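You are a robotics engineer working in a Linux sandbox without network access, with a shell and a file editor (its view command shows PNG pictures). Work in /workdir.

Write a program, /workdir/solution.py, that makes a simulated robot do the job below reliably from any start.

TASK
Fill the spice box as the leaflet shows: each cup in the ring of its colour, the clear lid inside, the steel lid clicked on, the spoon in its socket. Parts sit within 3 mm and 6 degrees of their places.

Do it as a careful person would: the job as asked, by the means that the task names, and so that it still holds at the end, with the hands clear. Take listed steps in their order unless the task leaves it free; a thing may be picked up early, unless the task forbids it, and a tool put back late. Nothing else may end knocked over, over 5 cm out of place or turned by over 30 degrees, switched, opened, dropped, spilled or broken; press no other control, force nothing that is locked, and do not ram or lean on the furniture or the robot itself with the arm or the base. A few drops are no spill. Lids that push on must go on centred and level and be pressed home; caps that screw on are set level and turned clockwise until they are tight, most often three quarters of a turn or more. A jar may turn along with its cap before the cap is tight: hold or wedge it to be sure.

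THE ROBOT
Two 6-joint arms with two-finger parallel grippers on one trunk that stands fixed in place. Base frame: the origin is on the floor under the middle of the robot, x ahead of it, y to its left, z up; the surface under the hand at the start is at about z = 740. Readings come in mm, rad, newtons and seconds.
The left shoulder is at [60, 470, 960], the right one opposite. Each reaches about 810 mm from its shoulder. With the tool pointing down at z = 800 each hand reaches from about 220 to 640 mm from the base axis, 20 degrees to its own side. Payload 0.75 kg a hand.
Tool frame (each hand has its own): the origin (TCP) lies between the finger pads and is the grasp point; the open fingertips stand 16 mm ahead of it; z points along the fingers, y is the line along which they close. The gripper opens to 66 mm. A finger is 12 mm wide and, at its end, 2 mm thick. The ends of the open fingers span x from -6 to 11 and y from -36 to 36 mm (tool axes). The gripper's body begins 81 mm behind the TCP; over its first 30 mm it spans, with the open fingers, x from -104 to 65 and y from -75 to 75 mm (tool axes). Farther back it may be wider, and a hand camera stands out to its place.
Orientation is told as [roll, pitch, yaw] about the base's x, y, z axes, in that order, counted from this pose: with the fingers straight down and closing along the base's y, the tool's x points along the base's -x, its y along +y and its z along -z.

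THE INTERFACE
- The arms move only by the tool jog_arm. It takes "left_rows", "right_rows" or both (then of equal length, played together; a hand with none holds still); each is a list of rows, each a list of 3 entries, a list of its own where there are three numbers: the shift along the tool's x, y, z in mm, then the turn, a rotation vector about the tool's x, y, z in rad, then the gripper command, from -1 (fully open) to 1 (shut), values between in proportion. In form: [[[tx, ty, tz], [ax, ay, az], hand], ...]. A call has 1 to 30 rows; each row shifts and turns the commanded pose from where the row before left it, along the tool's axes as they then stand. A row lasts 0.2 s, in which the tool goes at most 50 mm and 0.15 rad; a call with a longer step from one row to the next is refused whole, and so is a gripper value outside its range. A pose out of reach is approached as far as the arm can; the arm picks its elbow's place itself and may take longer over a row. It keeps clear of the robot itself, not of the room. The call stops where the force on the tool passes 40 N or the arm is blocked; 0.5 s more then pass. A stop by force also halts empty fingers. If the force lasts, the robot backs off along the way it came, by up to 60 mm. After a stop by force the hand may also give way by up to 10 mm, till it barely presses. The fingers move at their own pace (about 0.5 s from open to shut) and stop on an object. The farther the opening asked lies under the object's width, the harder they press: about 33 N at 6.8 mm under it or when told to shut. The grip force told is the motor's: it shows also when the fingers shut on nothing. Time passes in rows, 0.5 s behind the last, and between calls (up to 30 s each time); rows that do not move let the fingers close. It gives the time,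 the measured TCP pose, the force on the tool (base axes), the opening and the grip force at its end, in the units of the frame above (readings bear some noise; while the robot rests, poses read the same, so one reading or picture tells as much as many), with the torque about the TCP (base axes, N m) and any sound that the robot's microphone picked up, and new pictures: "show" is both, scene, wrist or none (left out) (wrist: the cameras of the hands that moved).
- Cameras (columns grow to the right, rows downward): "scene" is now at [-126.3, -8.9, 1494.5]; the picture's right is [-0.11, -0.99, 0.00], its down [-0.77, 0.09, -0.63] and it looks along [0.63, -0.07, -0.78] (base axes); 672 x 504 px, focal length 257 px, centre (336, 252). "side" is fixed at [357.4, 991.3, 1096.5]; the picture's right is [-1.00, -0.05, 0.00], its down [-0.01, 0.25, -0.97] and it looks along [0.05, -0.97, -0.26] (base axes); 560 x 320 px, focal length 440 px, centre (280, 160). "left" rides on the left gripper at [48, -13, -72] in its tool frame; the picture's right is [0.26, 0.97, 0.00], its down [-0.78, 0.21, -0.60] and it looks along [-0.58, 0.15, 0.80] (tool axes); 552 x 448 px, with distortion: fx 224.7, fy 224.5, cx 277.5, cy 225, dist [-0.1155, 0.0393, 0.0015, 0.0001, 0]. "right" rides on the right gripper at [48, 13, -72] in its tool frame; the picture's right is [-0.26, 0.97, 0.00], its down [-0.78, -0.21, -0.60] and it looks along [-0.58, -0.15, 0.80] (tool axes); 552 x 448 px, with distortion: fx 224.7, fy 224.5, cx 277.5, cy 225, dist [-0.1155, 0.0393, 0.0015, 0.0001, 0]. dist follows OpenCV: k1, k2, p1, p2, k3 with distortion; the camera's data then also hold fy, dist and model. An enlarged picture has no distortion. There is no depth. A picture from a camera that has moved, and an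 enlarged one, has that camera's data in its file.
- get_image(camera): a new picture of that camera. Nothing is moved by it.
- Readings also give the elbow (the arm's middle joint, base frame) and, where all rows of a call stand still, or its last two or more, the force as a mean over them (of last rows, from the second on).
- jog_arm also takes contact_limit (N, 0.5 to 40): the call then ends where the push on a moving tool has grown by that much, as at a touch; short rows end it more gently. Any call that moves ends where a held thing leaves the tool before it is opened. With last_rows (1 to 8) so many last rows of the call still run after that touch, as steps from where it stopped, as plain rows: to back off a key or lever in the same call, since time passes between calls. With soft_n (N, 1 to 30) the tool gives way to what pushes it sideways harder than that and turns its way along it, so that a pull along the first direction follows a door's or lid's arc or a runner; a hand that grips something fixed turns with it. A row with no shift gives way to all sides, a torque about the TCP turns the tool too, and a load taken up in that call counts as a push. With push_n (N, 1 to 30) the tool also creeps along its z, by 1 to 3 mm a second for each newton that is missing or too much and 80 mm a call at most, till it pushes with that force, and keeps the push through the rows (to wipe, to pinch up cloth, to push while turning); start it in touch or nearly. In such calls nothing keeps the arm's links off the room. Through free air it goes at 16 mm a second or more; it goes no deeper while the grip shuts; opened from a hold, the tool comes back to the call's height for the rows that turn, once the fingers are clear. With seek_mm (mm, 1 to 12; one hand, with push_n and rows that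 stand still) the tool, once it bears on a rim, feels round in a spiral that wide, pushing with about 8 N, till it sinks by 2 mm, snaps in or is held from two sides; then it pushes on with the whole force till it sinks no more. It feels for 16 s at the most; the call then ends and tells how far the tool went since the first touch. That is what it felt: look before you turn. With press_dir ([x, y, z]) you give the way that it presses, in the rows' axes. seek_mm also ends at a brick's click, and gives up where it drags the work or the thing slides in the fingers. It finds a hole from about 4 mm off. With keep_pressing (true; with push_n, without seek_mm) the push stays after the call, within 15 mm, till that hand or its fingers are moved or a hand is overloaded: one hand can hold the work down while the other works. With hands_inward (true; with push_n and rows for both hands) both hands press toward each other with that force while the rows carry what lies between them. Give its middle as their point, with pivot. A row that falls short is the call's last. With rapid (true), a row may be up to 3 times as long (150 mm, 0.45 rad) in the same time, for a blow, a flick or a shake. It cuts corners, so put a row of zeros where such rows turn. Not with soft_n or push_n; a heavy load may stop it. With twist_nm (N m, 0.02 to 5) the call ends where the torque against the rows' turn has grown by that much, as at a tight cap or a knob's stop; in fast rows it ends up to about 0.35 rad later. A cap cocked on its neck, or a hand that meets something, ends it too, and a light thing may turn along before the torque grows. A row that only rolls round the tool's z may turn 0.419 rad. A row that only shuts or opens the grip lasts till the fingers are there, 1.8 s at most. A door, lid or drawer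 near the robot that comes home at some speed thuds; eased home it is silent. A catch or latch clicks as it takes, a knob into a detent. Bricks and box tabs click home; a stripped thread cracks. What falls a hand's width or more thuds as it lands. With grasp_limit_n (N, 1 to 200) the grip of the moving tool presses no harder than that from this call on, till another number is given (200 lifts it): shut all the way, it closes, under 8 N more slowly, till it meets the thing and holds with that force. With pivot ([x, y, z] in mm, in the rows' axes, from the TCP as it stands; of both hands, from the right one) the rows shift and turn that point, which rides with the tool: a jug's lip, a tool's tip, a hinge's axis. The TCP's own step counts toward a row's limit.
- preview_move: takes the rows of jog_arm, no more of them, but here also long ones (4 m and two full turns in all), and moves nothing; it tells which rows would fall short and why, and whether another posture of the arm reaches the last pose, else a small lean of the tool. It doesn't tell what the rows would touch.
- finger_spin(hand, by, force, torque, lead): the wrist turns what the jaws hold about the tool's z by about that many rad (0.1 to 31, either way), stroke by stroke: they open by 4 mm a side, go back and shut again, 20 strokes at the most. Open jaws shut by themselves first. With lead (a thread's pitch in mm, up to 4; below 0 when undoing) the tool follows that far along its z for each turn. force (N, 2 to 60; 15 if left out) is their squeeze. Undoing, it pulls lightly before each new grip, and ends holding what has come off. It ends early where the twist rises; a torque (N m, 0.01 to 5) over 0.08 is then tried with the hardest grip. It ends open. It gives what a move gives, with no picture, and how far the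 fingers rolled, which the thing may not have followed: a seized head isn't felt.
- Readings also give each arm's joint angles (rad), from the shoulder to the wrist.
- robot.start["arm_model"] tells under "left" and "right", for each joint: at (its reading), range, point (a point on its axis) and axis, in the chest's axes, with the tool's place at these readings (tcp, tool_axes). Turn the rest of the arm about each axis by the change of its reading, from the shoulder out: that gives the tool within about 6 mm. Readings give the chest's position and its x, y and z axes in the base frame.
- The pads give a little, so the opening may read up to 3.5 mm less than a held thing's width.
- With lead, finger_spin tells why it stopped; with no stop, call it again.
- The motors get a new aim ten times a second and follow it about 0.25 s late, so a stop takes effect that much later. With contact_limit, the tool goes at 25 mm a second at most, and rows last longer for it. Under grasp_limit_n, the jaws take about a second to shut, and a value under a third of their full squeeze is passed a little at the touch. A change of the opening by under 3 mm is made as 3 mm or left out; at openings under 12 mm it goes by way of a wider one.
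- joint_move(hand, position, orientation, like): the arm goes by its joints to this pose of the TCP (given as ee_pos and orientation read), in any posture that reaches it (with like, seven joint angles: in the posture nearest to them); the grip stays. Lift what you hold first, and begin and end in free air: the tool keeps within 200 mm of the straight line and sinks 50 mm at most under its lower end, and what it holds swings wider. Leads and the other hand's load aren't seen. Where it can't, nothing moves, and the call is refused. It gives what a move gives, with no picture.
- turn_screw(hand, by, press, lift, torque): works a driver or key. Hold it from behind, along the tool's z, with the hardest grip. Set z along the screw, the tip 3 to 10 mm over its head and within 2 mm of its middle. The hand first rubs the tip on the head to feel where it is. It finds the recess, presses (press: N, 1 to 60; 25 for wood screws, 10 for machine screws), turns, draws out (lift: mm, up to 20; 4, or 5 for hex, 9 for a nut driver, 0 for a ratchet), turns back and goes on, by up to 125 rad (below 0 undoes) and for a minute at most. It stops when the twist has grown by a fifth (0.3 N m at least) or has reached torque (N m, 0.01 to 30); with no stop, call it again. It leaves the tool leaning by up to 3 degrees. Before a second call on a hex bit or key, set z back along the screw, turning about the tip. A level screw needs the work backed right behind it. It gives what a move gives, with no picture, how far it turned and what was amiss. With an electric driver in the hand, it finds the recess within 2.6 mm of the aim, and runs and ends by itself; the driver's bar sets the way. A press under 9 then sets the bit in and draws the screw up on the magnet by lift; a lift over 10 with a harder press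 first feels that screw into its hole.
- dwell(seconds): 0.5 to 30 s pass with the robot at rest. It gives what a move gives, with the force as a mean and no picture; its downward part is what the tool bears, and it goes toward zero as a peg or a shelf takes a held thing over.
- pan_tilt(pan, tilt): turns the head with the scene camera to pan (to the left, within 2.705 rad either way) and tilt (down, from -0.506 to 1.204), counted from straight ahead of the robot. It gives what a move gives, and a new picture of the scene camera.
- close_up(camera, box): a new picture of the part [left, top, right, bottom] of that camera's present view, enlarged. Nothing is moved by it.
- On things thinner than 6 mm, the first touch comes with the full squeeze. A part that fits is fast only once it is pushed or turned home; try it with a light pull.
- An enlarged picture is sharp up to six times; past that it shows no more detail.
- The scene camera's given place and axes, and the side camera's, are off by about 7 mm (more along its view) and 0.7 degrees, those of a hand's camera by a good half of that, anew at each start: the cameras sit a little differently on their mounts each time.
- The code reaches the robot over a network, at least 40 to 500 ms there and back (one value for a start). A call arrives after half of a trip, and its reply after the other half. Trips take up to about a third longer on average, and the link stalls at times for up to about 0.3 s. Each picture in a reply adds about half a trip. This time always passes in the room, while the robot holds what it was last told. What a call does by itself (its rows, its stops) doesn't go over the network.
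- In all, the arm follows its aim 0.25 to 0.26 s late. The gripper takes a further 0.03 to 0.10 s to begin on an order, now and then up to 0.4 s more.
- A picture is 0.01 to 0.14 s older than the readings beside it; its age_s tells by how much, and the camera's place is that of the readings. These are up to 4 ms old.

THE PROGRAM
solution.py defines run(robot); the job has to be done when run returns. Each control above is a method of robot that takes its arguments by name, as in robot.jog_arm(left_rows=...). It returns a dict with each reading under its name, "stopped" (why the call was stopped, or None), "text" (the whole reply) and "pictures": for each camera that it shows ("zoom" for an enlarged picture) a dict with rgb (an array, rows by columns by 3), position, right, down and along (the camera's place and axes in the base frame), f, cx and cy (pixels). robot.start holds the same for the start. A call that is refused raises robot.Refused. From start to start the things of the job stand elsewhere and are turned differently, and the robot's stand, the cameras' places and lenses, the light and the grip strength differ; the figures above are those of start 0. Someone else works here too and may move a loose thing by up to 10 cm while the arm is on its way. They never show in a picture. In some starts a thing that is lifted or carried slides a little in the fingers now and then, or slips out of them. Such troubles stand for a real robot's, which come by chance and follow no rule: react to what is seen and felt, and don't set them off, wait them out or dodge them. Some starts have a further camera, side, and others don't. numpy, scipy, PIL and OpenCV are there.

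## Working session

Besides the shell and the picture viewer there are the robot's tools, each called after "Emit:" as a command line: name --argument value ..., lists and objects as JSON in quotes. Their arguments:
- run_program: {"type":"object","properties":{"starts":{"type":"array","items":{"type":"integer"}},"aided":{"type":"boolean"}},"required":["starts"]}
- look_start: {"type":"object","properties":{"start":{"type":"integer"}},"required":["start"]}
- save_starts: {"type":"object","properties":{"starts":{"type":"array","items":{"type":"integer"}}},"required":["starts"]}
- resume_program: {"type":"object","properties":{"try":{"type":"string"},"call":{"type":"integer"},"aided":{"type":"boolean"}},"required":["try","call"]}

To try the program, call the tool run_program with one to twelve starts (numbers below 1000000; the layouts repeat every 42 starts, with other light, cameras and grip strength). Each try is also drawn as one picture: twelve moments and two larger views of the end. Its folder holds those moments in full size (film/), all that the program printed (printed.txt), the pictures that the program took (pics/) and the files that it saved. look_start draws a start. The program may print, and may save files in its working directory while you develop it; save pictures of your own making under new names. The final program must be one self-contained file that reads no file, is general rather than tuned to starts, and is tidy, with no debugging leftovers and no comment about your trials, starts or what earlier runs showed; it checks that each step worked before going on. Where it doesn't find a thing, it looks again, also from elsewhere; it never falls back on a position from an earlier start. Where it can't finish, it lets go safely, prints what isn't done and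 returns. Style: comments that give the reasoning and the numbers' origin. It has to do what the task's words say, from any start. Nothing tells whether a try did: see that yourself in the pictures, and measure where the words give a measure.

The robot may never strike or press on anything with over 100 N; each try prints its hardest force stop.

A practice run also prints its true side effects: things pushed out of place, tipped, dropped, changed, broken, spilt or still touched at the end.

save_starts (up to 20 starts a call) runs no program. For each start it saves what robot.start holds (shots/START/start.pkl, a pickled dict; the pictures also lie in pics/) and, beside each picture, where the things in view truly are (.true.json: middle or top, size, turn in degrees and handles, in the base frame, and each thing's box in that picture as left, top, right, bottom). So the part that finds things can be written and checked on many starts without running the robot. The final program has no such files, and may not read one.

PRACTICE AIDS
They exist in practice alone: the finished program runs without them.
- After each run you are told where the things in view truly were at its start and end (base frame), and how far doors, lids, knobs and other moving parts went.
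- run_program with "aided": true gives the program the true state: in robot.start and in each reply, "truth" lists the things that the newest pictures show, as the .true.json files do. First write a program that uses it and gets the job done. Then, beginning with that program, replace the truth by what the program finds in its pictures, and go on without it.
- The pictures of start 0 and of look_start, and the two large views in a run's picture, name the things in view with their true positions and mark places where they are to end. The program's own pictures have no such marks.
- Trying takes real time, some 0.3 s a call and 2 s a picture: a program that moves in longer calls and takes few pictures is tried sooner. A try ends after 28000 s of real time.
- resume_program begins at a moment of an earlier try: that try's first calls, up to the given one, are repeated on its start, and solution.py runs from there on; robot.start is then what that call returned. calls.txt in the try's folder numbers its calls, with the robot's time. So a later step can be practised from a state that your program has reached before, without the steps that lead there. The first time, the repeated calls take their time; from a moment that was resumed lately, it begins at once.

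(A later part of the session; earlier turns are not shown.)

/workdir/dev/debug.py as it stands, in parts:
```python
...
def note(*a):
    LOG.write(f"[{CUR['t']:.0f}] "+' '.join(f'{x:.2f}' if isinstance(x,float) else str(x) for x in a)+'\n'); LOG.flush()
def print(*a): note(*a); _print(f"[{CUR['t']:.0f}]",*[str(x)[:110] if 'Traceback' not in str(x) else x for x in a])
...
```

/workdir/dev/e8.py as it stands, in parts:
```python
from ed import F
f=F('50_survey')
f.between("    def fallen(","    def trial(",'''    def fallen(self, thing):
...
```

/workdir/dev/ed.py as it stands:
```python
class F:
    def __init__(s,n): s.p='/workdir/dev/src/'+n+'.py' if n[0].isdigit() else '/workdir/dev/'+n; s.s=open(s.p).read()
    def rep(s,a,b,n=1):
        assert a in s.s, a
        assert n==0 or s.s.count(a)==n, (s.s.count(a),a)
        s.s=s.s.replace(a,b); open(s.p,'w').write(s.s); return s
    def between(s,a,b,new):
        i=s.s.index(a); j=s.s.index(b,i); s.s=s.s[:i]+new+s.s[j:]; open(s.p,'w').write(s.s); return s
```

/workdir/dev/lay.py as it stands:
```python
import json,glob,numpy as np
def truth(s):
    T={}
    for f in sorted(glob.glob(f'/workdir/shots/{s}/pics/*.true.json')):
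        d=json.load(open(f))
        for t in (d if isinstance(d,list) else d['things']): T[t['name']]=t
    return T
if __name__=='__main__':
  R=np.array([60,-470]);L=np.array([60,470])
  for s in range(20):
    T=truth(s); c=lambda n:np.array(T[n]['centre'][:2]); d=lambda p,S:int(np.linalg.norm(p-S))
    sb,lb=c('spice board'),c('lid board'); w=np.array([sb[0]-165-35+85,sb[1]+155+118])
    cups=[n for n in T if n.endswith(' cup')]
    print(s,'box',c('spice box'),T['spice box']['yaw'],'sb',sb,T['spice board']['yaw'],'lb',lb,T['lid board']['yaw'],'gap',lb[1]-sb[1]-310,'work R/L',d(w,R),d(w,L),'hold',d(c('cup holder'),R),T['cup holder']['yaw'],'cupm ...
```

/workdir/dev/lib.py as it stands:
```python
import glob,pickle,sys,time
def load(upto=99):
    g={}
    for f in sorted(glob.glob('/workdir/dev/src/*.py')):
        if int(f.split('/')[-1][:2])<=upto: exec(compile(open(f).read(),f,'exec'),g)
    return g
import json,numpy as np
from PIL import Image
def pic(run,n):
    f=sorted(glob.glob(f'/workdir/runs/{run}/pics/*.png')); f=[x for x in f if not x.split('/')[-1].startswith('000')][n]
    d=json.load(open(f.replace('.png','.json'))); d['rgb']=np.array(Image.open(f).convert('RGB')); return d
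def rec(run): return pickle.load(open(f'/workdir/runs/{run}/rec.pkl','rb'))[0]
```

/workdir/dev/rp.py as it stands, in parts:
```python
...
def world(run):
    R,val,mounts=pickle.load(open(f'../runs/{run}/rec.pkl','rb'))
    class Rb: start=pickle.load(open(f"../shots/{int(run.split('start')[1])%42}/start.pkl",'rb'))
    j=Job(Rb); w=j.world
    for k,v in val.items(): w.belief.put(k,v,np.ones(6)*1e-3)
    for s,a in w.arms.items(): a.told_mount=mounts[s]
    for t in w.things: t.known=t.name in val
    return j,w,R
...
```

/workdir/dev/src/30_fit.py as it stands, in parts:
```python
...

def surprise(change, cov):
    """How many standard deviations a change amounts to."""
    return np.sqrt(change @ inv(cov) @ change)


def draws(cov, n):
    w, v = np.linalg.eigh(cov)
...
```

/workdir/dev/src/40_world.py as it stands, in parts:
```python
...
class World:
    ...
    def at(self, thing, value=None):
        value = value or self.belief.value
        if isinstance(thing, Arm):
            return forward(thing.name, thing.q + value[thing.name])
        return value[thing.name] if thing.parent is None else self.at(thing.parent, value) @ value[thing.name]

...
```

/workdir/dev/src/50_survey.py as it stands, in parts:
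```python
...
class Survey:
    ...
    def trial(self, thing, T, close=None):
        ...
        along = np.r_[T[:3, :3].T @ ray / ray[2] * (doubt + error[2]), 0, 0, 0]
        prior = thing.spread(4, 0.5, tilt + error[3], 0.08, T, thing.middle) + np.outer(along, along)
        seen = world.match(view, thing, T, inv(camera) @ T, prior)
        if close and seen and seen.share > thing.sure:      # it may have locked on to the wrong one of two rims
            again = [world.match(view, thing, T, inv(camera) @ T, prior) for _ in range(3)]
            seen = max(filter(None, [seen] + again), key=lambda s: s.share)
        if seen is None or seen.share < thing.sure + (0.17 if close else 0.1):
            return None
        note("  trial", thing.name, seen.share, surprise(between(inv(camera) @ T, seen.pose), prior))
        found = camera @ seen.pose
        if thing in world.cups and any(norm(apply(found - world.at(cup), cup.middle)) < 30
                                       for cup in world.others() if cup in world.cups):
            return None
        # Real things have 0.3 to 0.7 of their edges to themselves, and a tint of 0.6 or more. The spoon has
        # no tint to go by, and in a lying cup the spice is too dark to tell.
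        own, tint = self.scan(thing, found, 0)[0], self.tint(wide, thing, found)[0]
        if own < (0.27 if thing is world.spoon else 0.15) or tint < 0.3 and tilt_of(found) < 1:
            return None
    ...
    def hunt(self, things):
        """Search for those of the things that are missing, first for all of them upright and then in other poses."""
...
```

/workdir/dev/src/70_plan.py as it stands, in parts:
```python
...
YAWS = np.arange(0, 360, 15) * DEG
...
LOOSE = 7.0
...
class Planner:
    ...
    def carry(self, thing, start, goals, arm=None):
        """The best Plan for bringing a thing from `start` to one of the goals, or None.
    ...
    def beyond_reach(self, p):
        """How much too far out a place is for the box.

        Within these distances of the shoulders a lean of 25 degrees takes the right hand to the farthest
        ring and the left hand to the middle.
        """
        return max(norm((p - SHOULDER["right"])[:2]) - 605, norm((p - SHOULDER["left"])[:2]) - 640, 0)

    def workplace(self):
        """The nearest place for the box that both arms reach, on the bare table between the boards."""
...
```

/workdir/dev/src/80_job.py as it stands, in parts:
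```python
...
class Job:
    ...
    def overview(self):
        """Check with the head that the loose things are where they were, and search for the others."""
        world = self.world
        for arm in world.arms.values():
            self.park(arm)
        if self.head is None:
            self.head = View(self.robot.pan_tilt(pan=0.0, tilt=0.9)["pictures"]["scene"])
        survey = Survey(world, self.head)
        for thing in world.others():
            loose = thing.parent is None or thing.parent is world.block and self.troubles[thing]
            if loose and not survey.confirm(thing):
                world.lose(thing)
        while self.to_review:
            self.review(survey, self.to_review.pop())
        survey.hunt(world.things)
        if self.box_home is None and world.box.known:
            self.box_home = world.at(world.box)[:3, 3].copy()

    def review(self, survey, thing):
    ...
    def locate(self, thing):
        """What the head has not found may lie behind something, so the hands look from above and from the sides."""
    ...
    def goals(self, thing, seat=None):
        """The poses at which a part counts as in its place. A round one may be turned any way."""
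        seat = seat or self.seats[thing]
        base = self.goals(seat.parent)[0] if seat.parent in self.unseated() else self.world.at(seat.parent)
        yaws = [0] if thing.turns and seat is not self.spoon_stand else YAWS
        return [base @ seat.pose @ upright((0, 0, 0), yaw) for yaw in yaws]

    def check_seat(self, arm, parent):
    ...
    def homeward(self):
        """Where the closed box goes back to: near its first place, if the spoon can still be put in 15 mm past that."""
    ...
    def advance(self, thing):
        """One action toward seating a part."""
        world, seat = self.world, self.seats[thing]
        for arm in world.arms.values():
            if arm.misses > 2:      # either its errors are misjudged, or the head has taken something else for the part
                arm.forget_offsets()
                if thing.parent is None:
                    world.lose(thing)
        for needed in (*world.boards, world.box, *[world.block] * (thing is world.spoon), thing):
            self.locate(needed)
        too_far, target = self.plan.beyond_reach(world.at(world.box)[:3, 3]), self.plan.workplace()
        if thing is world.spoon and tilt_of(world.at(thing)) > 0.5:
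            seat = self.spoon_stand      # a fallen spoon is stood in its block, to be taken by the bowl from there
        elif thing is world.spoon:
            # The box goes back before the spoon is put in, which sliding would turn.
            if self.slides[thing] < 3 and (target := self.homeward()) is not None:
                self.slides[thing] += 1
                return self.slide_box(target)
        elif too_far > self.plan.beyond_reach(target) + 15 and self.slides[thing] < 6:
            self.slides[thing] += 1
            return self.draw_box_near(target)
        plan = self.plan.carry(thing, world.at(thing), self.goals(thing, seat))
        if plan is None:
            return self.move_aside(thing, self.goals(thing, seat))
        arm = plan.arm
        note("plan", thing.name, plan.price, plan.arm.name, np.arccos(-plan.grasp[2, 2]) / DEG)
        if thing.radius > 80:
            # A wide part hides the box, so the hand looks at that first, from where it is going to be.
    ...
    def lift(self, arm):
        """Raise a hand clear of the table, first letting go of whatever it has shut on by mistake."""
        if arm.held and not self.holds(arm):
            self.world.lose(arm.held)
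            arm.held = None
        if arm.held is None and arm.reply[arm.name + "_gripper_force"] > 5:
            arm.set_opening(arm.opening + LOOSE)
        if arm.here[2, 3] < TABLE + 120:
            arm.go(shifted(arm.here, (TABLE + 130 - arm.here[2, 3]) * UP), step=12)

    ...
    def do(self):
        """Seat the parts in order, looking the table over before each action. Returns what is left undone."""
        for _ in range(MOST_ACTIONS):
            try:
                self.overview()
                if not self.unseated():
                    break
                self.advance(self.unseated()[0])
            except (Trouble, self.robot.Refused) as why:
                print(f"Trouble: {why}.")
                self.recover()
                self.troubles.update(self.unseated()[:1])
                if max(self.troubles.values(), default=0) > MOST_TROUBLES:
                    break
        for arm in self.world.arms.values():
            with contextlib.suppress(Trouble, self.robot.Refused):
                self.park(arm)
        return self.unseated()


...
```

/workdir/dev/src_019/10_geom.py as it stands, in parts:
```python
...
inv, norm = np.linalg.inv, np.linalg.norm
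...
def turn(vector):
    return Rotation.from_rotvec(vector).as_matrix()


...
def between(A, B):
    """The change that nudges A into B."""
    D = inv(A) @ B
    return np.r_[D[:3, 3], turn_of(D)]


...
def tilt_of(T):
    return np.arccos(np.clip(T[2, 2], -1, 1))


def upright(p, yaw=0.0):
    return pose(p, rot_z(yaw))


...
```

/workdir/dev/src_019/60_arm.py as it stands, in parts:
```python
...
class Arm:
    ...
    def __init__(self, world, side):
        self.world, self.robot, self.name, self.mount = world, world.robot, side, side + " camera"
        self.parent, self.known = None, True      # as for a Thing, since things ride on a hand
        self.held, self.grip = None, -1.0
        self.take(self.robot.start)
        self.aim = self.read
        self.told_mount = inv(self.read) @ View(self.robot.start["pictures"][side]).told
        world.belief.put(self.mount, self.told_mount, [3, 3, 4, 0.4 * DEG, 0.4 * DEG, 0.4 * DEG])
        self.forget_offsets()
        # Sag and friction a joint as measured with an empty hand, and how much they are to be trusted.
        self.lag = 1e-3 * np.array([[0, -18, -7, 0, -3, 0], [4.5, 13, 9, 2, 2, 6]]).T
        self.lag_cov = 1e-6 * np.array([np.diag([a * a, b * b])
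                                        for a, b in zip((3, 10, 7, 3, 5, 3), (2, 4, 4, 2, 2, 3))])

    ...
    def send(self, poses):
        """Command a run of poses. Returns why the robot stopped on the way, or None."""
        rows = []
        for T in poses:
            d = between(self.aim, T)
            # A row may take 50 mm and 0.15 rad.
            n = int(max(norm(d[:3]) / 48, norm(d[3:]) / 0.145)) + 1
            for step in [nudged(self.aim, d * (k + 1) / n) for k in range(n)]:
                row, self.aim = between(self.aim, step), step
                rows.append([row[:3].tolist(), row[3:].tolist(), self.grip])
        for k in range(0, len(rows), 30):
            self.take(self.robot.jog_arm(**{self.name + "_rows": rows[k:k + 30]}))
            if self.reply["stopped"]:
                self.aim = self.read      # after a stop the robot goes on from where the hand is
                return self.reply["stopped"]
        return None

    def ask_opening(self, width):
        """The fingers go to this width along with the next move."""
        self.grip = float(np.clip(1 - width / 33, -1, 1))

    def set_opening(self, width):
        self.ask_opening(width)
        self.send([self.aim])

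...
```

```bash
cd /workdir/dev; cat debug.py x_drop.py mkdrop.py; cat t_surv.py par.sh
```

```text
# ===== development aids =====
import pickle, time, traceback, os
np.set_printoptions(precision=1, suppress=True, linewidth=200)
LOG=open('log.txt','w'); REC=[]; CUR={'t':0,'n':0,'truth':{},'seen':[],'used':None}
NM={'box':'spice box','holder':'cup holder','steel lid':'spice box lid','clear lid':'clear inner lid','spoon':'spice spoon','right board':'spice board','left board':'lid board','mustard':'mustard seed cup','chilli':'chilli powder cup','spoon block':'-'}
MID={'box':(0,-13,28),'holder':(0,0,10),'steel lid':(0,0,25),'clear lid':(0,0,10.5),'spoon':(0,0,41.5),'right board':(0,0,15),'left board':(0,0,4)}
_print=print
def note(*a):
    LOG.write(f"[{CUR['t']:.0f}] "+' '.join(f'{x:.2f}' if isinstance(x,float) else str(x) for x in a)+'\n'); LOG.flush()
def print(*a): note(*a); _print(f"[{CUR['t']:.0f}]",*[str(x)[:110] if 'Traceback' not in str(x) else x for x in a])
class Spy:
    def __init__(s,r): s.r=r; s.start=r.start; s.Refused=r.Refused
    def __getattr__(s,n):
        f=getattr(s.r,n)
        def g(**k):
            r=f(**k); CUR['calls']=CUR.get('calls',0)+1
            if r.get('pictures') and r.get('truth'): CUR['truth']={t['name']:t for t in r['truth']}; CUR.setdefault('alltruth',{}).update(CUR['truth'])
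            return r
        return g
def terr(w,t):
    tr=CUR['truth'].get(NM.get(t.name,t.name+' cup'))
    if not tr: return ''
    T=w.at(t); e=apply(T,MID.get(t.name,(0,0,21.5)))-tr['centre']
    return f"T{np.array(tr['centre']).astype(int)}e{e.round().astype(int)}"+(f"y{wrap(yaw_of(T)-(tr['yaw']+90)*DEG)/DEG:.0f}@{tr['yaw']+90:.0f}" if t.turns else '')+(f"t{tilt_of(T)/DEG:.0f}/{tr['tilt']}" if tr['tilt']>2 or tilt_of(T)>.05 else '')
_take=Arm.take
def take(self,reply):
    _take(self,reply); CUR['t']=reply['t']
    REC.append(('read',reply['t'],self.name,self.read,getattr(self,'aim',None),self.opening,reply[self.name+'_ft_force']))
    for l in reply['text'].split('\n'):
        if 'heard' in l.lower(): note('SOUND',l)
    if reply['stopped']: note('STOP',self.name,reply['stopped'][:90],self.read[:3,3],'call',CUR.get('calls'))
Arm.take=take
_pic=World.picture
def picture(self,arm=None,box=None):
    flush(self); v=_pic(self,arm,box); CUR['n']+=1; v.n=CUR['n']; v.marks=[]; v.words=[]; CUR.setdefault('views',[]).append(v); return v
World.picture=picture
def flush(w,all=False):
    keep=[]
    for v in CUR.get('views',[]):
        if v.arm is None and not all: keep.append(v); continue
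        im=(v.rgb[...,::-1]**0.75*255).astype(np.uint8)
        for uv,ok in v.marks:
            for u in np.round(uv).astype(int): im[np.clip(u[1],0,im.shape[0]-1),np.clip(u[0],0,im.shape[1]-1)]=(0,255,0) if ok else (0,0,255)
        cv2.putText(im,f"{v.n} "+' '.join(v.words)[:70],(2,12),0,0.42,(0,255,255),1)
        cv2.imwrite(f'v{v.n:03d}.jpg',im,[1,88])
    CUR['views']=keep
_match=World.match
def match(self,view,thing,place,e,p):
    r=_match(self,view,thing,place,e,p); CUR['seen'].append(r); return r
World.match=match
_ti=World.take_in
def take_in(self,view,thing,seen): CUR['used']=seen; _ti(self,view,thing,seen)
World.take_in=take_in
_obs=World.observe
def observe(self,view,thing,slack=None,news_only=False):
    CUR['seen']=[]; CUR['used']=None; exp,pri=self.belief.predict(*self.model(view,thing)); place=self.at(thing)
    r=_obs(self,view,thing,slack,news_only); S=[s for s in CUR['seen'] if s]
    if not S:
        if view.arm: note(f"v{view.n}",view.arm.name[0],thing.name,'unseen')
        return r
    s=CUR['used'] or S[0]
    P=self.visible(view,thing,s.pose,place@inv(s.pose))[0]; view.marks.append((view.pixels(apply(s.pose,P)),r)); view.words.append(f'{thing.name[:5]}{s.share*100:.0f}')
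    d=between(exp,s.pose); d=np.r_[place[:3,:3]@d[:3],place[:3,:3]@d[3:]/DEG]
    if view.arm or not r or s is not S[0]: note(f"v{view.n}",view.arm.name[0] if view.arm else 's',thing.name,'HELD' if isinstance(thing.parent,Arm) else '',r,'/'.join(f'{x.share:.2f}' for x in S),'MOVED' if s is not S[0] else '',len(P),d,terr(self,thing))
    if r: REC.append(('see',CUR['t'],view.n,view.arm and view.arm.name,view.arm and view.arm.q.copy(),view.told,thing.name,getattr(thing.parent,'name',None),view.arm and view.arm.held and view.arm.held.name,tuple(s),self.at(thing)))
    return r
World.observe=observe
_trial=Survey.trial
def trial(self,thing,T,loose=None):
    f=_trial(self,thing,T,loose)
    if f and (CUR.get('old') or loose): X=self.world.camera(f.view)@f.seen.pose; note('  find',thing.name,'loose' if loose else '',float(f.merit),float(f.seen.share),apply(X,thing.middle),tilt_of(X)/DEG)
    return f
Survey.trial=trial
def wrapj(name):
    f=getattr(Job,name)
    def g(self,*a,**k):
        if name!='calibrate' or not a[0].calibrated: note('>',name,*[x.name for x in a if hasattr(x,'name')],'call',CUR.get('calls'))
        REC.append(('step',CUR['t'],name,[x.name for x in a if hasattr(x,'name')])); return f(self,*a,**k)
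    setattr(Job,name,g)
for n in('calibrate','put_away','pick','set_down','insert','slide_box','recover'): wrapj(n)
_ov=Job.overview
def ov(self):
    _ov(self); w=self.world; flush(w,True); CUR['truth']=CUR.get('alltruth',{})
    now={t.name:w.at(t)[:3,3] if t.known else None for t in w.things}; old=CUR.get('old',{}); CUR['old']=now
    note('survey',*[f"{t.name}:{'?' if now[t.name] is None else np.round(now[t.name]).astype(int)}"+(f'y{yaw_of(w.at(t))/DEG:.0f}' if t.turns and t.known else '')+(f't{tilt_of(w.at(t))/DEG:.0f}' if t.known and tilt_of(w.at(t))>.05 else '')+(terr(w,t) if old and t.name in w.belief.value else '') for t in w.things if now[t.name] is None or old.get(t.name) is None or norm(now[t.name]-old[t.name])>6])
Job.overview=ov
def verdict(job):
    job.robot.get_image(camera='scene'); T=CUR['truth']
    if 'spice box' not in T: return
    b=T['spice box']; B=upright(b['centre'],(b['yaw']+90)*DEG)@pose((0,13,-28)); out=[]
    for t,s in job.seats.items():
        tr=T.get(NM.get(t.name,t.name+' cup')) or CUR['alltruth'][NM.get(t.name,t.name+' cup')]
        want=B@(job.seats[job.world.holder].pose if s.parent is job.world.holder else pose())@s.pose; e=tr['centre']-apply(want,MID.get(t.name,(0,0,21.5)))
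        y=wrap((tr['yaw']-b['yaw'])*DEG)/DEG if t.turns else 0
        if NM.get(t.name,t.name+' cup') in T or t.parent is not s.parent: out.append(f"{t.name[:4]}{norm(e):.0f}"+(f'y{y:.0f}' if t.turns else '')+(f"t{tr['tilt']}" if tr['tilt']>1 else ''))
    print('END',' '.join(out))
_run=run
def run(robot):
    _init=Job.__init__
    def init(self,r): _init(self,r); CUR['job']=self
    Job.__init__=init; t0=time.time()
    try: _run(Spy(robot))
    except Exception: print(traceback.format_exc()[-700:])
    w=CUR['job'].world; flush(w,True); verdict(CUR['job'])
    for s,a in w.arms.items(): note(s,'offsets',w.belief.value[s]/DEG,'mount',between(a.told_mount,w.belief.value[a.mount])[:3])
    pickle.dump((REC,w.belief.value,{s:a.told_mount for s,a in w.arms.items()}),open('rec.pkl','wb')); note('real s',time.time()-t0)

# ===== practice: the program itself lets a part go on the way, to exercise the recovery =====
import json
CASES=json.loads('''@CASES@''')
def _case(robot):
    p=robot.start['right_ee_pos']; print('cwd',os.getcwd()[-30:]) if 0 else None
    return CASES[min(CASES,key=lambda k:norm(np.array(CASES[k]['p'])-p))]
_ji=Job.__init__
def ji(self,r):
    _ji(self,r); CUR['case']=c=_case(r); note('case',c)
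    if c.get('only'): self.unseated=lambda:[t for t in Job.unseated(self) if t.name in c['only']]
Job.__init__=ji
_ins=Job.insert
def ins(self,arm,*a):
    d=CUR['case']['drop']
    if arm.held.name in d: CUR['drop']=d.pop(arm.held.name)
    return _ins(self,arm,*a)
Job.insert=ins
_send=Arm.send
def send(self,poses):
    f=CUR.pop('drop',None)
    if f is None: return _send(self,poses)
    a,b=poses[0][:2,3],poses[-1][:2,3]
    k=next(i for i,T in enumerate(poses) if norm(T[:2,3]-a)>=f*norm(b-a)); g=self.grip
    if k>1: _send(self,poses[:k-1])
    self.ask_opening(self.opening+14); _send(self,poses[max(k-1,0):k+1]+poses[k:k+1]*2); self.grip=g; _send(self,[self.aim]*3)
    note('DROPPED',self.held.name,self.here[:3,3]); return 'let go for practice'
Arm.send=send

_tb=Survey.take_best
def tb(self,thing,how):
    if not self.wide.arm and thing.name in CUR['case'].get('blind',[]) and (thing.name in self.world.belief.value or thing is not self.world.spoon): return
    _tb(self,thing,how); note('hunt',self.wide.arm and self.wide.arm.name,thing.name,how.__name__,thing.known) if self.wide.arm or CUR.get('old') else 0
Survey.take_best=tb
# usage: mkdrop.py '{"5":{"only":[..],"drop":{"spoon":0.3}}}' [extra.py]
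import sys,json,pickle,os
C=json.loads(sys.argv[1])
for k in C: C[k]['p']=[float(v) for v in pickle.load(open(f'../shots/{k}/start.pkl','rb'))['right_ee_pos']]
s=open('x_drop.py').read().replace('@CASES@',json.dumps(C))
for e in sys.argv[2:]: s+=open(e).read()
open('/tmp/xd.py','w').write(s); os.system('sh build.sh /tmp/xd.py')
from lib import *
G=load(60); globals().update(G)
import lay
NM={'box':'spice box','holder':'cup holder','steel lid':'spice box lid','clear lid':'clear inner lid','spoon block':'spice spoon','right board':'spice board','left board':'lid board','mustard':'mustard seed cup','chilli':'chilli powder cup'}
class Fake:
    def __init__(s,tiles,full): s.t=tiles; s.k=0; s.full=View(full)
    def close_up(s,camera,box):
        s.k+=1
        if s.k<=3: return {'pictures':{'zoom':s.t[s.k-1]}}
        m=(np.array(box[:2])+box[2:])/2; d=np.r_[(m-s.full.centre)/s.full.focal,1]
        return {'pictures':{'zoom':min(s.t,key=lambda p:abs(View(p).pixels(inv(View(p).told)[:3,:3]@s.full.told[:3,:3]@d*900)[0]-336))}}
def data(s):
    if isinstance(s,int): d=pickle.load(open(f'../runs/008_start{s}/data.pkl','rb')); return [d['R'],d['R'],d['L']],d['full']
    return [pic(s,k) for k in (1,2,3)],pic(s,0)
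_m=World.match; LOG=[]; ST={}
_tr=Survey.trial
def match(self,view,thing,place,e,p): r=_m(self,view,thing,place,e,p); ST['r']=(view,r); return r
World.match=match
def trial(self,thing,T,loose=None):
    f=_tr(self,thing,T,loose); view,r=ST['r']; r=f.seen if f else r
    if r:
        X=self.world.camera(view)@r.pose; l=(thing,r.share,apply(X,thing.middle),float(self.tint(self.view_of(X[:3,3]),thing,X)[0]),self.scan(thing,X,0,1)[0],tilt_of(X)/DEG,loose)
        if (l[3]>.25 or loose) and l[4]>.12: LOG.append(l)
    return f
Survey.trial=trial
if __name__=='__main__':
  for s in sys.argv[1:]:
    s=int(s) if s.isdigit() else s; T=lay.truth(s if isinstance(s,int) else int(s.split('start')[1])%42); t0=time.time(); LOG.clear()
    tiles,full=data(s); w=World(Fake(tiles,full)); wide=View(full); wide.arm=None; w.belief.put('shake',pose(),np.ones(6)*1e-4); sv=Survey(w,wide)
    sv.hunt(w.things[:-1])
    t1=time.time(); out=[]
    for t in w.things[:-1]:
        tr=T[NM.get(t.name,t.name+' cup')]; L=[l for l in LOG if l[0] is t]
        good=[l for l in L if norm(l[2][:2]-tr['centre'][:2])<30]; bad=[l for l in L if not any(l is g for g in good)]
        f=lambda L:(lambda l:f'{l[1]*100:.0f}/{l[3]*100:.0f}/{l[4]*100:.0f}'+('L' if l[6] else ''))(max(L,key=lambda l:l[1])) if L else '-'
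        o=f'{t.name[:4]} {f(good)} x{f(bad)}'
        if not t.known: o+=' MISSING'
        else:
            X=w.at(t); e=apply(X,(0,-13,28) if t is w.box else t.middle)-tr['centre']
            if norm(e[:2])>22: o+=f' WRONG {e.round()}'
            if t.turns and abs(wrap(yaw_of(X)-(tr['yaw']+90)*DEG))>.07: o+=f" YAW{wrap(yaw_of(X)-(tr['yaw']+90)*DEG)/DEG:.0f}"
            if tilt_of(X)>.06 or tr['tilt']>3: o+=f" t{tilt_of(X)/DEG:.0f}/{tr['tilt']}"
            if not sv.confirm(t): o+=' UNCONF'
        out.append(o)
    print(s,'|'.join(out),f'{t1-t0:.0f}s',flush=True)
# usage: par.sh script args...   (two processes)
export OMP_NUM_THREADS=1 OPENBLAS_NUM_THREADS=1; s=$1; shift
python3 $s $(echo $@ | tr ' ' '\n' | awk 'NR%2') > a.txt 2>&1 & python3 $s $(echo $@ | tr ' ' '\n' | awk 'NR%2==0') > b.txt 2>&1; wait
```

```bash
cd /workdir/runs; echo == 0; grep -v "find \|unseen" 021_start0/log.txt | awk -F'[][]' '$2>=102' | cut -c1-190 | head -50; echo == 8; grep -v "find \|unseen" 021_start8/log.txt | awk '/DROPPED/{p=1} p' | cut -c1-190 | head -36
```

```text
== 0
[102] hunt None spoon standing False
[102] hunt None spoon fallen True
[102] survey right board:[ 398 -288  741]y1T[ 453 -270  755]e[-55 -18   1]y-2@3 left board:[450 299 740]y2T[442 310 744]e[  8 -11   0]y-5@7 box:[494  13 739]y-1T[490  18 768]e[  4 -18  -1]y-
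[102] > pick spoon call 48
[150] v24 r spoon  True 0.50/0.58 MOVED 94 [11.8 -1.8 -6.5 -6.7 -3.2  1.4] T[387 -70 743]e[  7 -15   0]y-5@69t94/90
[152] v25 r spoon  True 0.52/0.54  174 [ 1.   0.4 -0.3  0.4  1.8 -0.1] T[387 -70 743]e[ 11 -16  -1]y-3@69t94/90
[157] v26 s spoon HELD False 0.40/0.41  52 [ 2.6 -0.8 -0.1  1.1 -0.4  1.3] T[387 -74 762]e[  9 -15   0]y-7@73t96/91
[157] v27 r spoon HELD True 0.70/0.72  71 [-3.9  0.7 -0.3 -0.1  0.  -0.2] T[387 -74 762]e[  5 -15  -1]y-7@73t96/91
[157] > set_down right call 58
[161] v29 r spoon HELD True 0.55  70 [-0.1 -0.1 -0.6  0.2  0.  -1.9] T[ 306 -249  779]e[  1 -12  -1]y-4@93t88/85
[172] v33 s spoon  True 0.74/0.85 MOVED 95 [-1.3  1.2  4.8 -1.7  4.8  1.9] T[ 303 -251  752]e[  3 -13   0]y1@94t91/90
[172] survey steel lid:[528 357 740]T[505 378 774]e[ 23 -21  -9] clear lid:[393 219 740]T[373 235 759]e[ 20 -16  -9] spoon:[ 306 -305  753]y95t91T[ 303 -251  752]e[  3 -13   0]y1@94t91/90
[172] plan spoon 25.05 right 50.00
[172] > pick spoon call 70
[184] v34 r spoon  True 0.66/0.69  84 [ 0.4  0.3  5.3  0.6 -0.4 -0.4] T[ 303 -251  752]e[  3 -12   3]y1@94t90/90
[186] v35 r spoon  True 0.71/0.73  126 [ 2.   1.3 -0.5 -0.3 -0.2  1.2] T[ 303 -251  752]e[  5 -11   1]y1@94t90/90
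[191] v36 s spoon HELD False 0.43/0.44  39 [-0.6 -1.6 -1.7  1.3  0.3  0.7] T[ 301 -251  780]e[  6 -11   2]y2@94t91/90
[191] v37 r spoon HELD True 0.82/0.75  62 [-0.5  0.5 -1.9  1.5  0.   0.1] T[ 301 -251  780]e[  5 -12   1]y2@94t89/90
[191] > insert right call 81
[202] v39 r spoon HELD True 0.86/0.88  62 [ 1.7 -1.4 -1.2 -0.6 -0.9  0. ] T[ 309 -159  824]e[  9 -10  -1]y3@-34t1/3
[202] v40 r spoon block  True 0.54/0.82 MOVED 93 [10.3 -2.3 -6.3  0.1 -0.1  0.6] 
[207] mouth [0 0 0] [ 0.  -0.1  4.6]
[209] STOP right stopped in row 7 (right hand): the held thing left the tool; the commanded pose is now the [ 306.1 -150.   801.7] call 91
[209] Trouble: stopped in row 7 (right hand): the held thing left the tool.
[209] > recover call 91
[216] v41 s spoon block  True 0.41/0.59 MOVED 60 [-4.8 -2.3 -3.9 -0.7 -0.8 -0.5] 
[216] hunt None spoon standing False
[216] hunt None spoon fallen False
[216] survey spoon:?T[ 355 -182  752]e[-26  20  37]y137@193t1/90
[274] hunt right spoon standing False
[274] hunt right spoon fallen False
[310] hunt right spoon standing False
[310] hunt right spoon fallen False
[345] hunt right spoon standing False
[345] hunt right spoon fallen False
[379] > calibrate left call 136
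[383] v80 l steel lid  True 0.64  205 [-12.5  10.    9.9  -1.2  -0.2   1.8] T[505 378 774]e[ 26 -21  -8]
[383] v80 l clear lid  True 0.76  126 [-13.2  10.5   3.    0.6   0.2  -4.6] T[373 235 759]e[ 21 -15  -8]
[383] v80 l left board  True 0.57  124 [-3.5 -2.6 -3.5  0.6  0.2 -0.1] T[442 310 744]e[ 19 -21  -1]y-2@7
[383] v80 l box  True 0.64  20 [ 3.8  1.2 -0.6 -0.1 -0.   0.5] T[490  18 768]e[ 11 -18  -1]y-1@0
[387] v81 l box  True 0.48  268 [ 1.5  4.  -1.8 -0.  -0.4 -0.1] T[490  18 768]e[  8 -17  -1]y-1@0
[387] v81 l steel lid  True 0.63  76 [ 0.6 -1.7  2.7  0.3 -0.2 -0.2] T[505 378 774]e[ 20 -19  -8]
[387] v81 l clear lid  True 0.97  31 [ 0.9 -1.2  0.7 -0.  -0.1  0.1] T[373 235 759]e[ 16 -17  -7]
[387] v81 l left board  True 0.58  92 [-0.1  1.  -0.3 -0.4 -0.1  0.1] T[442 310 744]e[ 13 -22  -1]y-2@7
[393] v82 l steel lid  True 0.64  275 [-1.7  1.2  0.6  0.   0.   0. ] T[505 378 774]e[ 18 -19  -8]
[393] v82 l left board  False 0.47  134 [ 1.5  1.3 -3.2 -0.1  0.   0.1] T[442 310 744]e[ 12 -22  -1]y-2@7
[393] v82 l clear lid  True 0.73  126 [-0.7  1.6  1.9  0.  -0.  -0.3] T[373 235 759]e[ 13 -15  -7]
[396] hunt left spoon standing False
[396] hunt left spoon fallen False
[425] hunt left spoon standing False
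== 8
[81] DROPPED spoon [ 417.4 -111.3  895.8]
[81] Trouble: let go for practice.
[81] > recover call 28
[88] hunt None spoon standing False
[88] hunt None spoon fallen True
[88] survey spoon:[ 387 -101  748]y5t89T[431 -93 743]e[-3 -4  6]y0@5t89/90
[88] > pick spoon call 36
[145] v20 r spoon  True 0.79/0.77  82 [ 4.4 -2.4 -0.6 -0.   1.5 -0.2] T[431 -93 743]e[ 0 -5  4]y1@5t89/90
[147] v21 r spoon  True 0.92/0.92  125 [ 1.2  0.3  0.5 -0.3  1.6  0. ] T[431 -93 743]e[ 1 -4  3]y1@5t90/90
[158] v23 r spoon HELD True 0.92  85 [ 2.1 -0.2 -0.8  0.2 -1.   0.4] T[427 -98 769]e[ 1 -5  1]y-2@6t92/91
[158] > set_down right call 50
[164] v25 r spoon HELD True 0.89  90 [ 0.3 -0.4  0.8  0.2 -0.4 -0.6] T[388 -75 764]e[ 1 -3  2]y0@270t90/90
[180] survey spoon:[390 -39 743]y-90t90T[390 -68 743]e[  0 -12   0]y-1@-89t90/90
[180] plan spoon 23.04 right 50.00
[180] > pick spoon call 63
[194] v30 r spoon  True 0.71/0.81 MOVED 78 [ 1.2 17.7 -9.  -1.5 -0.4  1.2] T[390 -68 743]e[ 3 -1 -5]y0@-89t89/90
[197] v31 r spoon  True 0.76/0.61  125 [-0.3 -4.8  3.6 -1.7 -0.5 -0.4] T[390 -68 743]e[ 3 -4 -1]y0@-89t87/90
[209] STOP right stopped in row 1 (right hand): the force on the tool passed its limit at 52 N (the reading [386.3 -80.8 759.7] call 76
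[209] Trouble: the fingers shut to 20 mm on the spoon.
[209] > recover call 76
[218] v35 s spoon  False 0.10/0.21  112 [-0.7 -3.3 -2.1  0.1  0.1 -0.2] T[ 333 -519  958]e[  60  447 -216]y100@171t87/58
[218] hunt None spoon standing False
[218] hunt None spoon fallen False
[218] survey spoon:?T[ 334 -520  958]e[  59  448 -216]y99@172t87/58
[283] hunt right spoon standing False
[283] hunt right spoon fallen False
[321] hunt right spoon standing False
[321] hunt right spoon fallen False
[362] hunt right spoon standing False
[362] hunt right spoon fallen False
[405] > calibrate left call 121
[410] v72 l steel lid  True 0.66  223 [ 6.2 -9.8 -0.6 -1.6  0.3  0.3] T[520 374 774]e[ 7 -6  0]
[410] v72 l clear lid  True 0.68  125 [-12.   13.3  -3.7   1.2  -0.4  -5.5] T[386 233 759]e[ 4 -3  0]
[410] v72 l left board  True 0.94  109 [ 1.4  0.9 -3.5  0.  -0.1 -0.1] T[456 306 744]e[ 4 -3  0]y0@6
[410] v72 l box  True 0.66  20 [ 0.8 -0.8  3.  -0.3  0.   0.1] T[490  18 768]e[ 3 -3  0]y0@0
[415] v73 l box  True 0.49  238 [-0.6 -2.2 -2.1 -0.1 -0.3 -0.1] T[490  18 768]e[ 2 -2  0]y0@0
```

```bash
cd /workdir/runs; for f in 0{09,10,11,12,13,14,15,16,17,18,19}_start*/log.txt; do [ -f $f ] || continue; grep -H "Trouble" $f | cut -c1-150 | head -3; done | sed 's/log.txt://' ; ls | cut -c1-3 | uniq -c | tr '\n' ' '
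```

```text
010_start0/[148] Trouble: the right arm was stopped: stopped in row 4 (right hand): the held thing left the tool; the commanded pose is now th
010_start0/[388] Trouble: the right arm was stopped: stopped in row 5 (right hand): the held thing left the tool; the commanded pose is now th
010_start0/[392] Trouble: the cumin is nowhere to be seen.
011_start13/[431] Trouble: the salt is nowhere to be seen.
011_start13/[431] Trouble: the salt is nowhere to be seen.
011_start13/[431] Trouble: no hand can bring the salt to its place.
011_start16/[453] Trouble: the clear lid does not go down into its place.
011_start16/[514] Trouble: the clear lid does not go down into its place.
011_start16/[586] Trouble: the salt is nowhere to be seen.
011_start2/[486] Trouble: the salt is nowhere to be seen.
011_start2/[486] Trouble: the salt is nowhere to be seen.
011_start2/[486] Trouble: the salt is nowhere to be seen.
011_start3/[458] Trouble: no hand can bring the salt to its place.
011_start3/[458] Trouble: no hand can bring the salt to its place.
011_start3/[458] Trouble: no hand can bring the salt to its place.
011_start4/[58] Trouble: the right arm was stopped: stopped in row 5 (right hand): the held thing left the tool; the commanded pose is now the
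011_start4/[134] Trouble: the right hand does not see the holder where it should be.
011_start4/[196] Trouble: the right hand does not see the holder where it should be.
011_start8/[4] Trouble: the clear lid is in the way of the box and cannot be moved.
011_start8/[4] Trouble: the clear lid is in the way of the box and cannot be moved.
011_start8/[4] Trouble: the clear lid is in the way of the box and cannot be moved.
013_start0/[95] Trouble: the box is not where it was.
013_start0/[137] Trouble: the left hand does not recognise the things under it.
013_start0/[158] Trouble: the left hand does not recognise the things under it.
013_start13/[198] Trouble: the fennel does not sit in its place.
013_start13/[277] Trouble: the mustard does not sit in its place.
013_start13/[331] Trouble: the right hand does not see the mustard where it should be.
013_start16/[239] Trouble: the mustard does not sit in its place.
013_start16/[519] Trouble: the fingers shut to 0 mm on the spoon.
013_start16/[541] Trouble: the fingers shut to 0 mm on the spoon.
013_start2/[51] Trouble: the right hand does not see the box where it should be.
013_start2/[103] Trouble: the right hand does not see the box where it should be.
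013_start2/[546] Trouble: the fingers shut to 0 mm on the spoon.
013_start3/[50] Trouble: the right hand does not see the box where it should be.
013_start3/[438] Trouble: the fingers shut to 0 mm on the spoon.
013_start3/[457] Trouble: the fingers shut to 0 mm on the spoon.
013_start4/[261] Trouble: the fennel does not sit in its place.
013_start4/[523] Trouble: the cumin does not sit in its place.
013_start4/[530] Trouble: no hand can bring the cumin nearer to its place.
014_start0/[90] Trouble: stopped in row 6 (right hand): the held thing left the tool.
014_start0/[119] Trouble: as the holder sits in the fingers, it cannot be put down there.
014_start0/[520] Trouble: the right hand does not see the spoon where it should be.
014_start13/[458] Trouble: the fingers shut to 0 mm on the spoon.
014_start13/[473] Trouble: the right hand does not see the spoon where it should be.
014_start13/[486] Trouble: the right hand does not see the spoon where it should be.
014_start16/[520] Trouble: the spoon does not sit in its place.
014_start16/[548] Trouble: the spoon does not sit in its place.
014_start16/[566] Trouble: the right hand does not see the spoon where it should be.
014_start4/[642] Trouble: the spoon does not go down into its place.
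014_start4/[760] Trouble: the spoon does not sit in its place.
014_start4/[794] Trouble: the spoon does not sit in its place.
015_start0/[70] Trouble: the spoon does not sit in its place.
015_start16/[57] Trouble: the right hand does not see the spoon where it should be.
015_start16/[74] Trouble: the right hand does not see the spoon where it should be.
015_start16/[89] Trouble: the right hand does not see the spoon where it should be.
015_start4/[58] Trouble: the right hand does not see the spoon where it should be.
015_start4/[74] Trouble: the right hand does not see the spoon where it should be.
015_start4/[89] Trouble: the right hand does not see the spoon where it should be.
016_start47/[398] Trouble: stopped in row 4 (left hand): the held thing left the tool.
016_start50/[66] Trouble: the left hand does not see the box where it should be.
016_start53/[489] Trouble: stopped in row 5 (left hand): the held thing left the tool.
016_start59/[197] Trouble: stopped in row 10 (right hand): the force on the tool passed its limit at 40 N (the readings are from after the sto
016_start59/[773] Trouble: the left hand does not see the steel lid where it should be.
019_start15/[160] Trouble: the right hand does not see the salt where it should be.
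019_start15/[348] Trouble: the hand does not get the chilli over its place.
019_start15/[558] Trouble: stopped in row 5 (right hand): the held thing left the tool.
019_start84/[173] Trouble: the right hand does not see the fennel where it should be.
019_start94/[168] Trouble: the right hand does not see the fennel where it should be.
      1 002       1 003       1 004       1 005       1 006       2 007      12 008       1 009       1 010       6 011       4 012       6 013       4 014       8 015      12 016       1 017       8 018      10 019       8 020       8 021 # notes (dev only)
```

```bash
cd /workdir/dev; cat > /tmp/p.py <<'EOF'
import ed
f=ed.F('80_job')
f.rep('''        survey.hunt(world.things)
        if self.box_home is None and world.box.known:
            self.box_home = world.at(world.box)[:3, 3].copy()
''','''        survey.hunt(world.things)
''')
f.rep('''            self.locate(needed)
        too_far, target = self.plan.beyond_reach(world.at(world.box)[:3, 3]), self.plan.workplace()
        if thing is world.spoon and tilt_of(world.at(thing)) > 0.5:
            seat = self.spoon_stand      # a fallen spoon is stood in its block, to be taken by the bowl from there
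        elif thing is world.spoon:
            # The box goes back before the spoon is put in, which sliding would turn.
            if self.slides[thing] < 3 and (target := self.homeward()) is not None:
''','''            self.locate(needed)
        if self.box_home is None:
            self.box_home = world.at(world.box)[:3, 3].copy()
        too_far, target = self.plan.beyond_reach(world.at(world.box)[:3, 3]), self.plan.workplace()
        if thing is world.spoon:
            # A spoon that lies, or looks an awkward way, is first stood in its block and taken afresh from there.
            if tilt_of(world.at(thing)) > 0.5 or not self.plan.carry(thing, world.at(thing), self.goals(thing)):
                seat = self.spoon_stand
            # The box goes back before the spoon is put in, which sliding would turn.
            elif self.slides[thing] < 3 and (target := self.homeward()) is not None:
''')
f.rep('''        yaws = [0] if thing.turns and seat is not self.spoon_stand else YAWS
        return [base @ seat.pose @ upright((0, 0, 0), yaw) for yaw in yaws]
''','''        poses = [base @ seat.pose @ upright((0, 0, 0), yaw) for yaw in YAWS]
        if seat is self.spoon_stand:
            return [T for T in poses if self.plan.carry(thing, T, self.goals(thing))] or poses
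        return poses[:1] if thing.turns else poses
''')
f.rep('''        if arm.held is None and arm.reply[arm.name + "_gripper_force"] > 5:
            arm.set_opening(arm.opening + LOOSE)
''','''        if arm.held is None and arm.opening > arm.asked + 2:
            arm.set_opening(arm.opening + LOOSE)
''')
f.rep('''            except (Trouble, self.robot.Refused) as why:
                print(f"Trouble: {why}.")''','''            except Exception as why:      # whatever has gone wrong, the hands must not be left as they are
                print(f"Trouble: {why}.")
                note(traceback.format_exc() if not isinstance(why, Trouble) else "")''')
f=ed.F('60_arm')
f.rep('self.held, self.grip = None, -1.0','self.held, self.asked = None, 66.0')
f.rep('rows.append([row[:3].tolist(), row[3:].tolist(), self.grip])','rows.append([row[:3].tolist(), row[3:].tolist(), 1 - self.asked / 33])')
f.rep('self.grip = float(np.clip(1 - width / 33, -1, 1))','self.asked = float(np.clip(width, 0, 66))')
f=ed.F('30_fit')
f.rep('''def surprise(change, cov):
    """How many standard deviations a change amounts to."""
    return np.sqrt(change @ inv(cov) @ change)


''','')
f=ed.F('50_survey')
f.rep('''        note("  trial", thing.name, seen.share, surprise(between(inv(camera) @ T, seen.pose), prior))
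''','')
EOF
python3 /tmp/p.py; sed -i 's/g=self.grip/g=self.asked/; s/self.grip=g/self.asked=g/' x_drop.py; grep -n "\.grip\b" src/*.py *.py | grep -v "^good\|^[a-z]*[0-9]" | head; cat build.sh; sed -n 1,30p src/10_geom.py; grep -n "def note" -r src lib.py
```

```text
src/60_arm.py:14:        self.held, self.grip = None, -1.0
src/60_arm.py:65:                rows.append([row[:3].tolist(), row[3:].tolist(), self.grip])
src/60_arm.py:75:        self.grip = float(np.clip(1 - width / 33, -1, 1))
cd /workdir/dev
if [ "$1" = clean ]; then cat src/*.py | grep -v '^ *note(' > ../solution.py; else cat src/*.py debug.py $1 > ../solution.py; fi
python3 -m py_compile ../solution.py; rm -rf ../__pycache__
import contextlib
import copy
from collections import Counter, namedtuple

import cv2
import numpy as np
from scipy.spatial import ConvexHull
from scipy.spatial.transform import Rotation

# Lengths are in mm and angles in rad. A pose is a 4 x 4 matrix; a small change of a pose is six
# numbers in the pose's own axes, a shift and then a rotation vector.
DEG = np.pi / 180
UP = np.array([0.0, 0.0, 1.0])
RNG = np.random.default_rng(0)
inv, norm = np.linalg.inv, np.linalg.norm


class Trouble(Exception):
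    """A step did not work out; the text says what was seen or felt."""


# ---------------------------------------------------------------------------------- geometry

def rot_x(a):
    return np.array([[1, 0, 0], [0, np.cos(a), -np.sin(a)], [0, np.sin(a), np.cos(a)]])


def rot_y(a):
    return np.array([[np.cos(a), 0, np.sin(a)], [0, 1, 0], [-np.sin(a), 0, np.cos(a)]])
Traceback (most recent call last):
  File "/tmp/p.py", line 1, in <module>
    import ed
ModuleNotFoundError: No module named 'ed'
```

```bash
cd /workdir/dev; time sh par.sh t_surv.py $(cat runs.txt); cat a.txt b.txt | grep -c . ; cat a.txt b.txt | tr '|' '\n' | grep "MISSING\|WRONG\|YAW\|UNCONF\| t[0-9]" | head -40
```

```text
44
real	0m3.788s
user	0m6.953s
sys	0m0.302s
```

```bash
cd /workdir/dev; head -20 a.txt | cut -c1-200; PYTHONPATH=. python3 /tmp/p.py; grep -n "\.grip\b" src/*.py; cat lib.py | head -20
```

```text
Traceback (most recent call last):
  File "/workdir/dev/t_surv.py", line 30, in <module>
    sv.hunt(w.things[:-1])
    ~~~~~~~^^^^^^^^^^^^^^^
  File "/workdir/dev/src/50_survey.py", line 221, in hunt
    self.take_best(thing, search_for)
    ~~~~~~~~~~~~~~^^^^^^^^^^^^^^^^^^^
  File "/workdir/dev/src/50_survey.py", line 227, in take_best
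    best = max(search_for(thing), key=lambda find: find.merit, default=None)
               ~~~~~~~~~~^^^^^^^
  File "/workdir/dev/src/50_survey.py", line 122, in standing
    return self.trials(thing, rough)
           ~~~~~~~~~~~^^^^^^^^^^^^^^
  File "/workdir/dev/src/50_survey.py", line 168, in trials
    return [find for T in poses if (find := self.trial(thing, T, close))]
                                            ~~~~~~~~~~^^^^^^^^^^^^^^^^^
  File "/workdir/dev/t_surv.py", line 20, in trial
    f=_tr(self,thing,T,loose); view,r=ST['r']; r=f.seen if f else r
  File "/workdir/dev/src/50_survey.py", line 196, in trial
    note("  trial", thing.name, seen.share, surprise(between(inv(camera) @ T, seen.pose), prior))
import glob,pickle,sys,time
def load(upto=99):
    g={}
    for f in sorted(glob.glob('/workdir/dev/src/*.py')):
        if int(f.split('/')[-1][:2])<=upto: exec(compile(open(f).read(),f,'exec'),g)
    return g
import json,numpy as np
from PIL import Image
def pic(run,n):
    f=sorted(glob.glob(f'/workdir/runs/{run}/pics/*.png')); f=[x for x in f if not x.split('/')[-1].startswith('000')][n]
    d=json.load(open(f.replace('.png','.json'))); d['rgb']=np.array(Image.open(f).convert('RGB')); return d
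def rec(run): return pickle.load(open(f'/workdir/runs/{run}/rec.pkl','rb'))[0]
```

```bash
cd /workdir/dev; sed -i 's/    g={}$/    g={"note":lambda *a:None}/' lib.py; time sh par.sh t_surv.py $(cat runs.txt); cat a.txt b.txt | grep -c . ; cat a.txt b.txt | awk -F'|' '{split($1,a," "); for(i=1;i<=NF;i++) if($i ~ /MISSING|WRONG|YAW|UNCONF| t[0-9]/) print a[1], $i}' | head -40
```

```text
Still running in the background as job /tmp/bash_jobs.1000/cb26959d320d (pid 8616).
```

```bash
cat /tmp/bash_jobs.1000/cb26959d320d/stdout /tmp/bash_jobs.1000/cb26959d320d/stderr; cd /workdir/dev; head -2 a.txt
```

```text
45
015_start2 hold 86/82/73 x- t5/5
015_start5 hold 89/75/65 x- t5/5
016_start46 hold 85/79/68 x- t5/5
016_start50 hold 87/74/65 x- t4/4
018_start43 hold 86/75/72 x- t7/7
018_start43 cumi 79/82/44L x- t40/23 30s
019_start1 hold 86/74/70 x- t7/7
019_start1 cumi 78/77/47L x- t39/23 20s
019_start15 hold 82/81/65 x- t5/5
019_start15 turm 75/0/59L x56/25/15 t90/90
019_start57 hold 81/79/62 x- t5/5
019_start57 turm 74/0/57L x43/28/21 t91/90
019_start7 hold 89/82/67 x- t5/5
019_start7 cumi 80/92/65L x- t30/20 32s
019_start92 hold 86/73/64 x- t4/4
020_start8 hold 89/65/64 x- t4/4
021_start16 hold 87/67/59 x- t5/5
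015_start16 hold 87/68/59 x- t5/5
015_start4 hold 88/72/61 x- t5/5
015_start9 hold 84/82/71 x- t5/5
016_start47 hold 82/85/67 x- t5/5
016_start51 hold 82/83/68 x- t5/5
018_start49 hold 84/81/63 x- t5/5
018_start49 cumi 75/94/41L x- t39/20 31s
019_start48 chil 74/40/37L x42/40/43L t57/57
019_start6 chil 76/40/36L x70/40/42L t57/57
020_start5 hold 89/75/65 x- t5/5
020_start9 hold 84/82/71 x- t5/5

real	12m34.531s
user	24m21.875s
sys	0m1.614s
015_start0 righ 78/84/62 x47/56/22|left 79/88/78 x47/48/37|box 72/84/64 x-|hold 87/90/65 x-|stee 71/99/55 x-|clea 80/100/49 x-|spoo - x85/40/84|salt 72/96/54 x48/96/28|fenn 74/83/43 x-|must 71/90/49 x-|chil 71/74/51 x-|turm 82/76/51 x-|rock 75/95/42 x-|cumi 79/93/48 x- 25s
015_start13 righ 82/78/62 x46/55/22|left 78/87/70 x46/62/25|box 69/77/67 x30/40/20|hold 85/79/62 x-|stee 68/99/55 x-|clea 77/99/46 x-|spoo - x84/40/83|salt 74/92/51 x45/96/16|fenn 75/79/46 x-|must 74/90/47 x-|chil 81/78/48 x-|turm 75/68/53 x-|rock 78/88/51 x43/32/18|cumi 78/92/51 x- 27s
```

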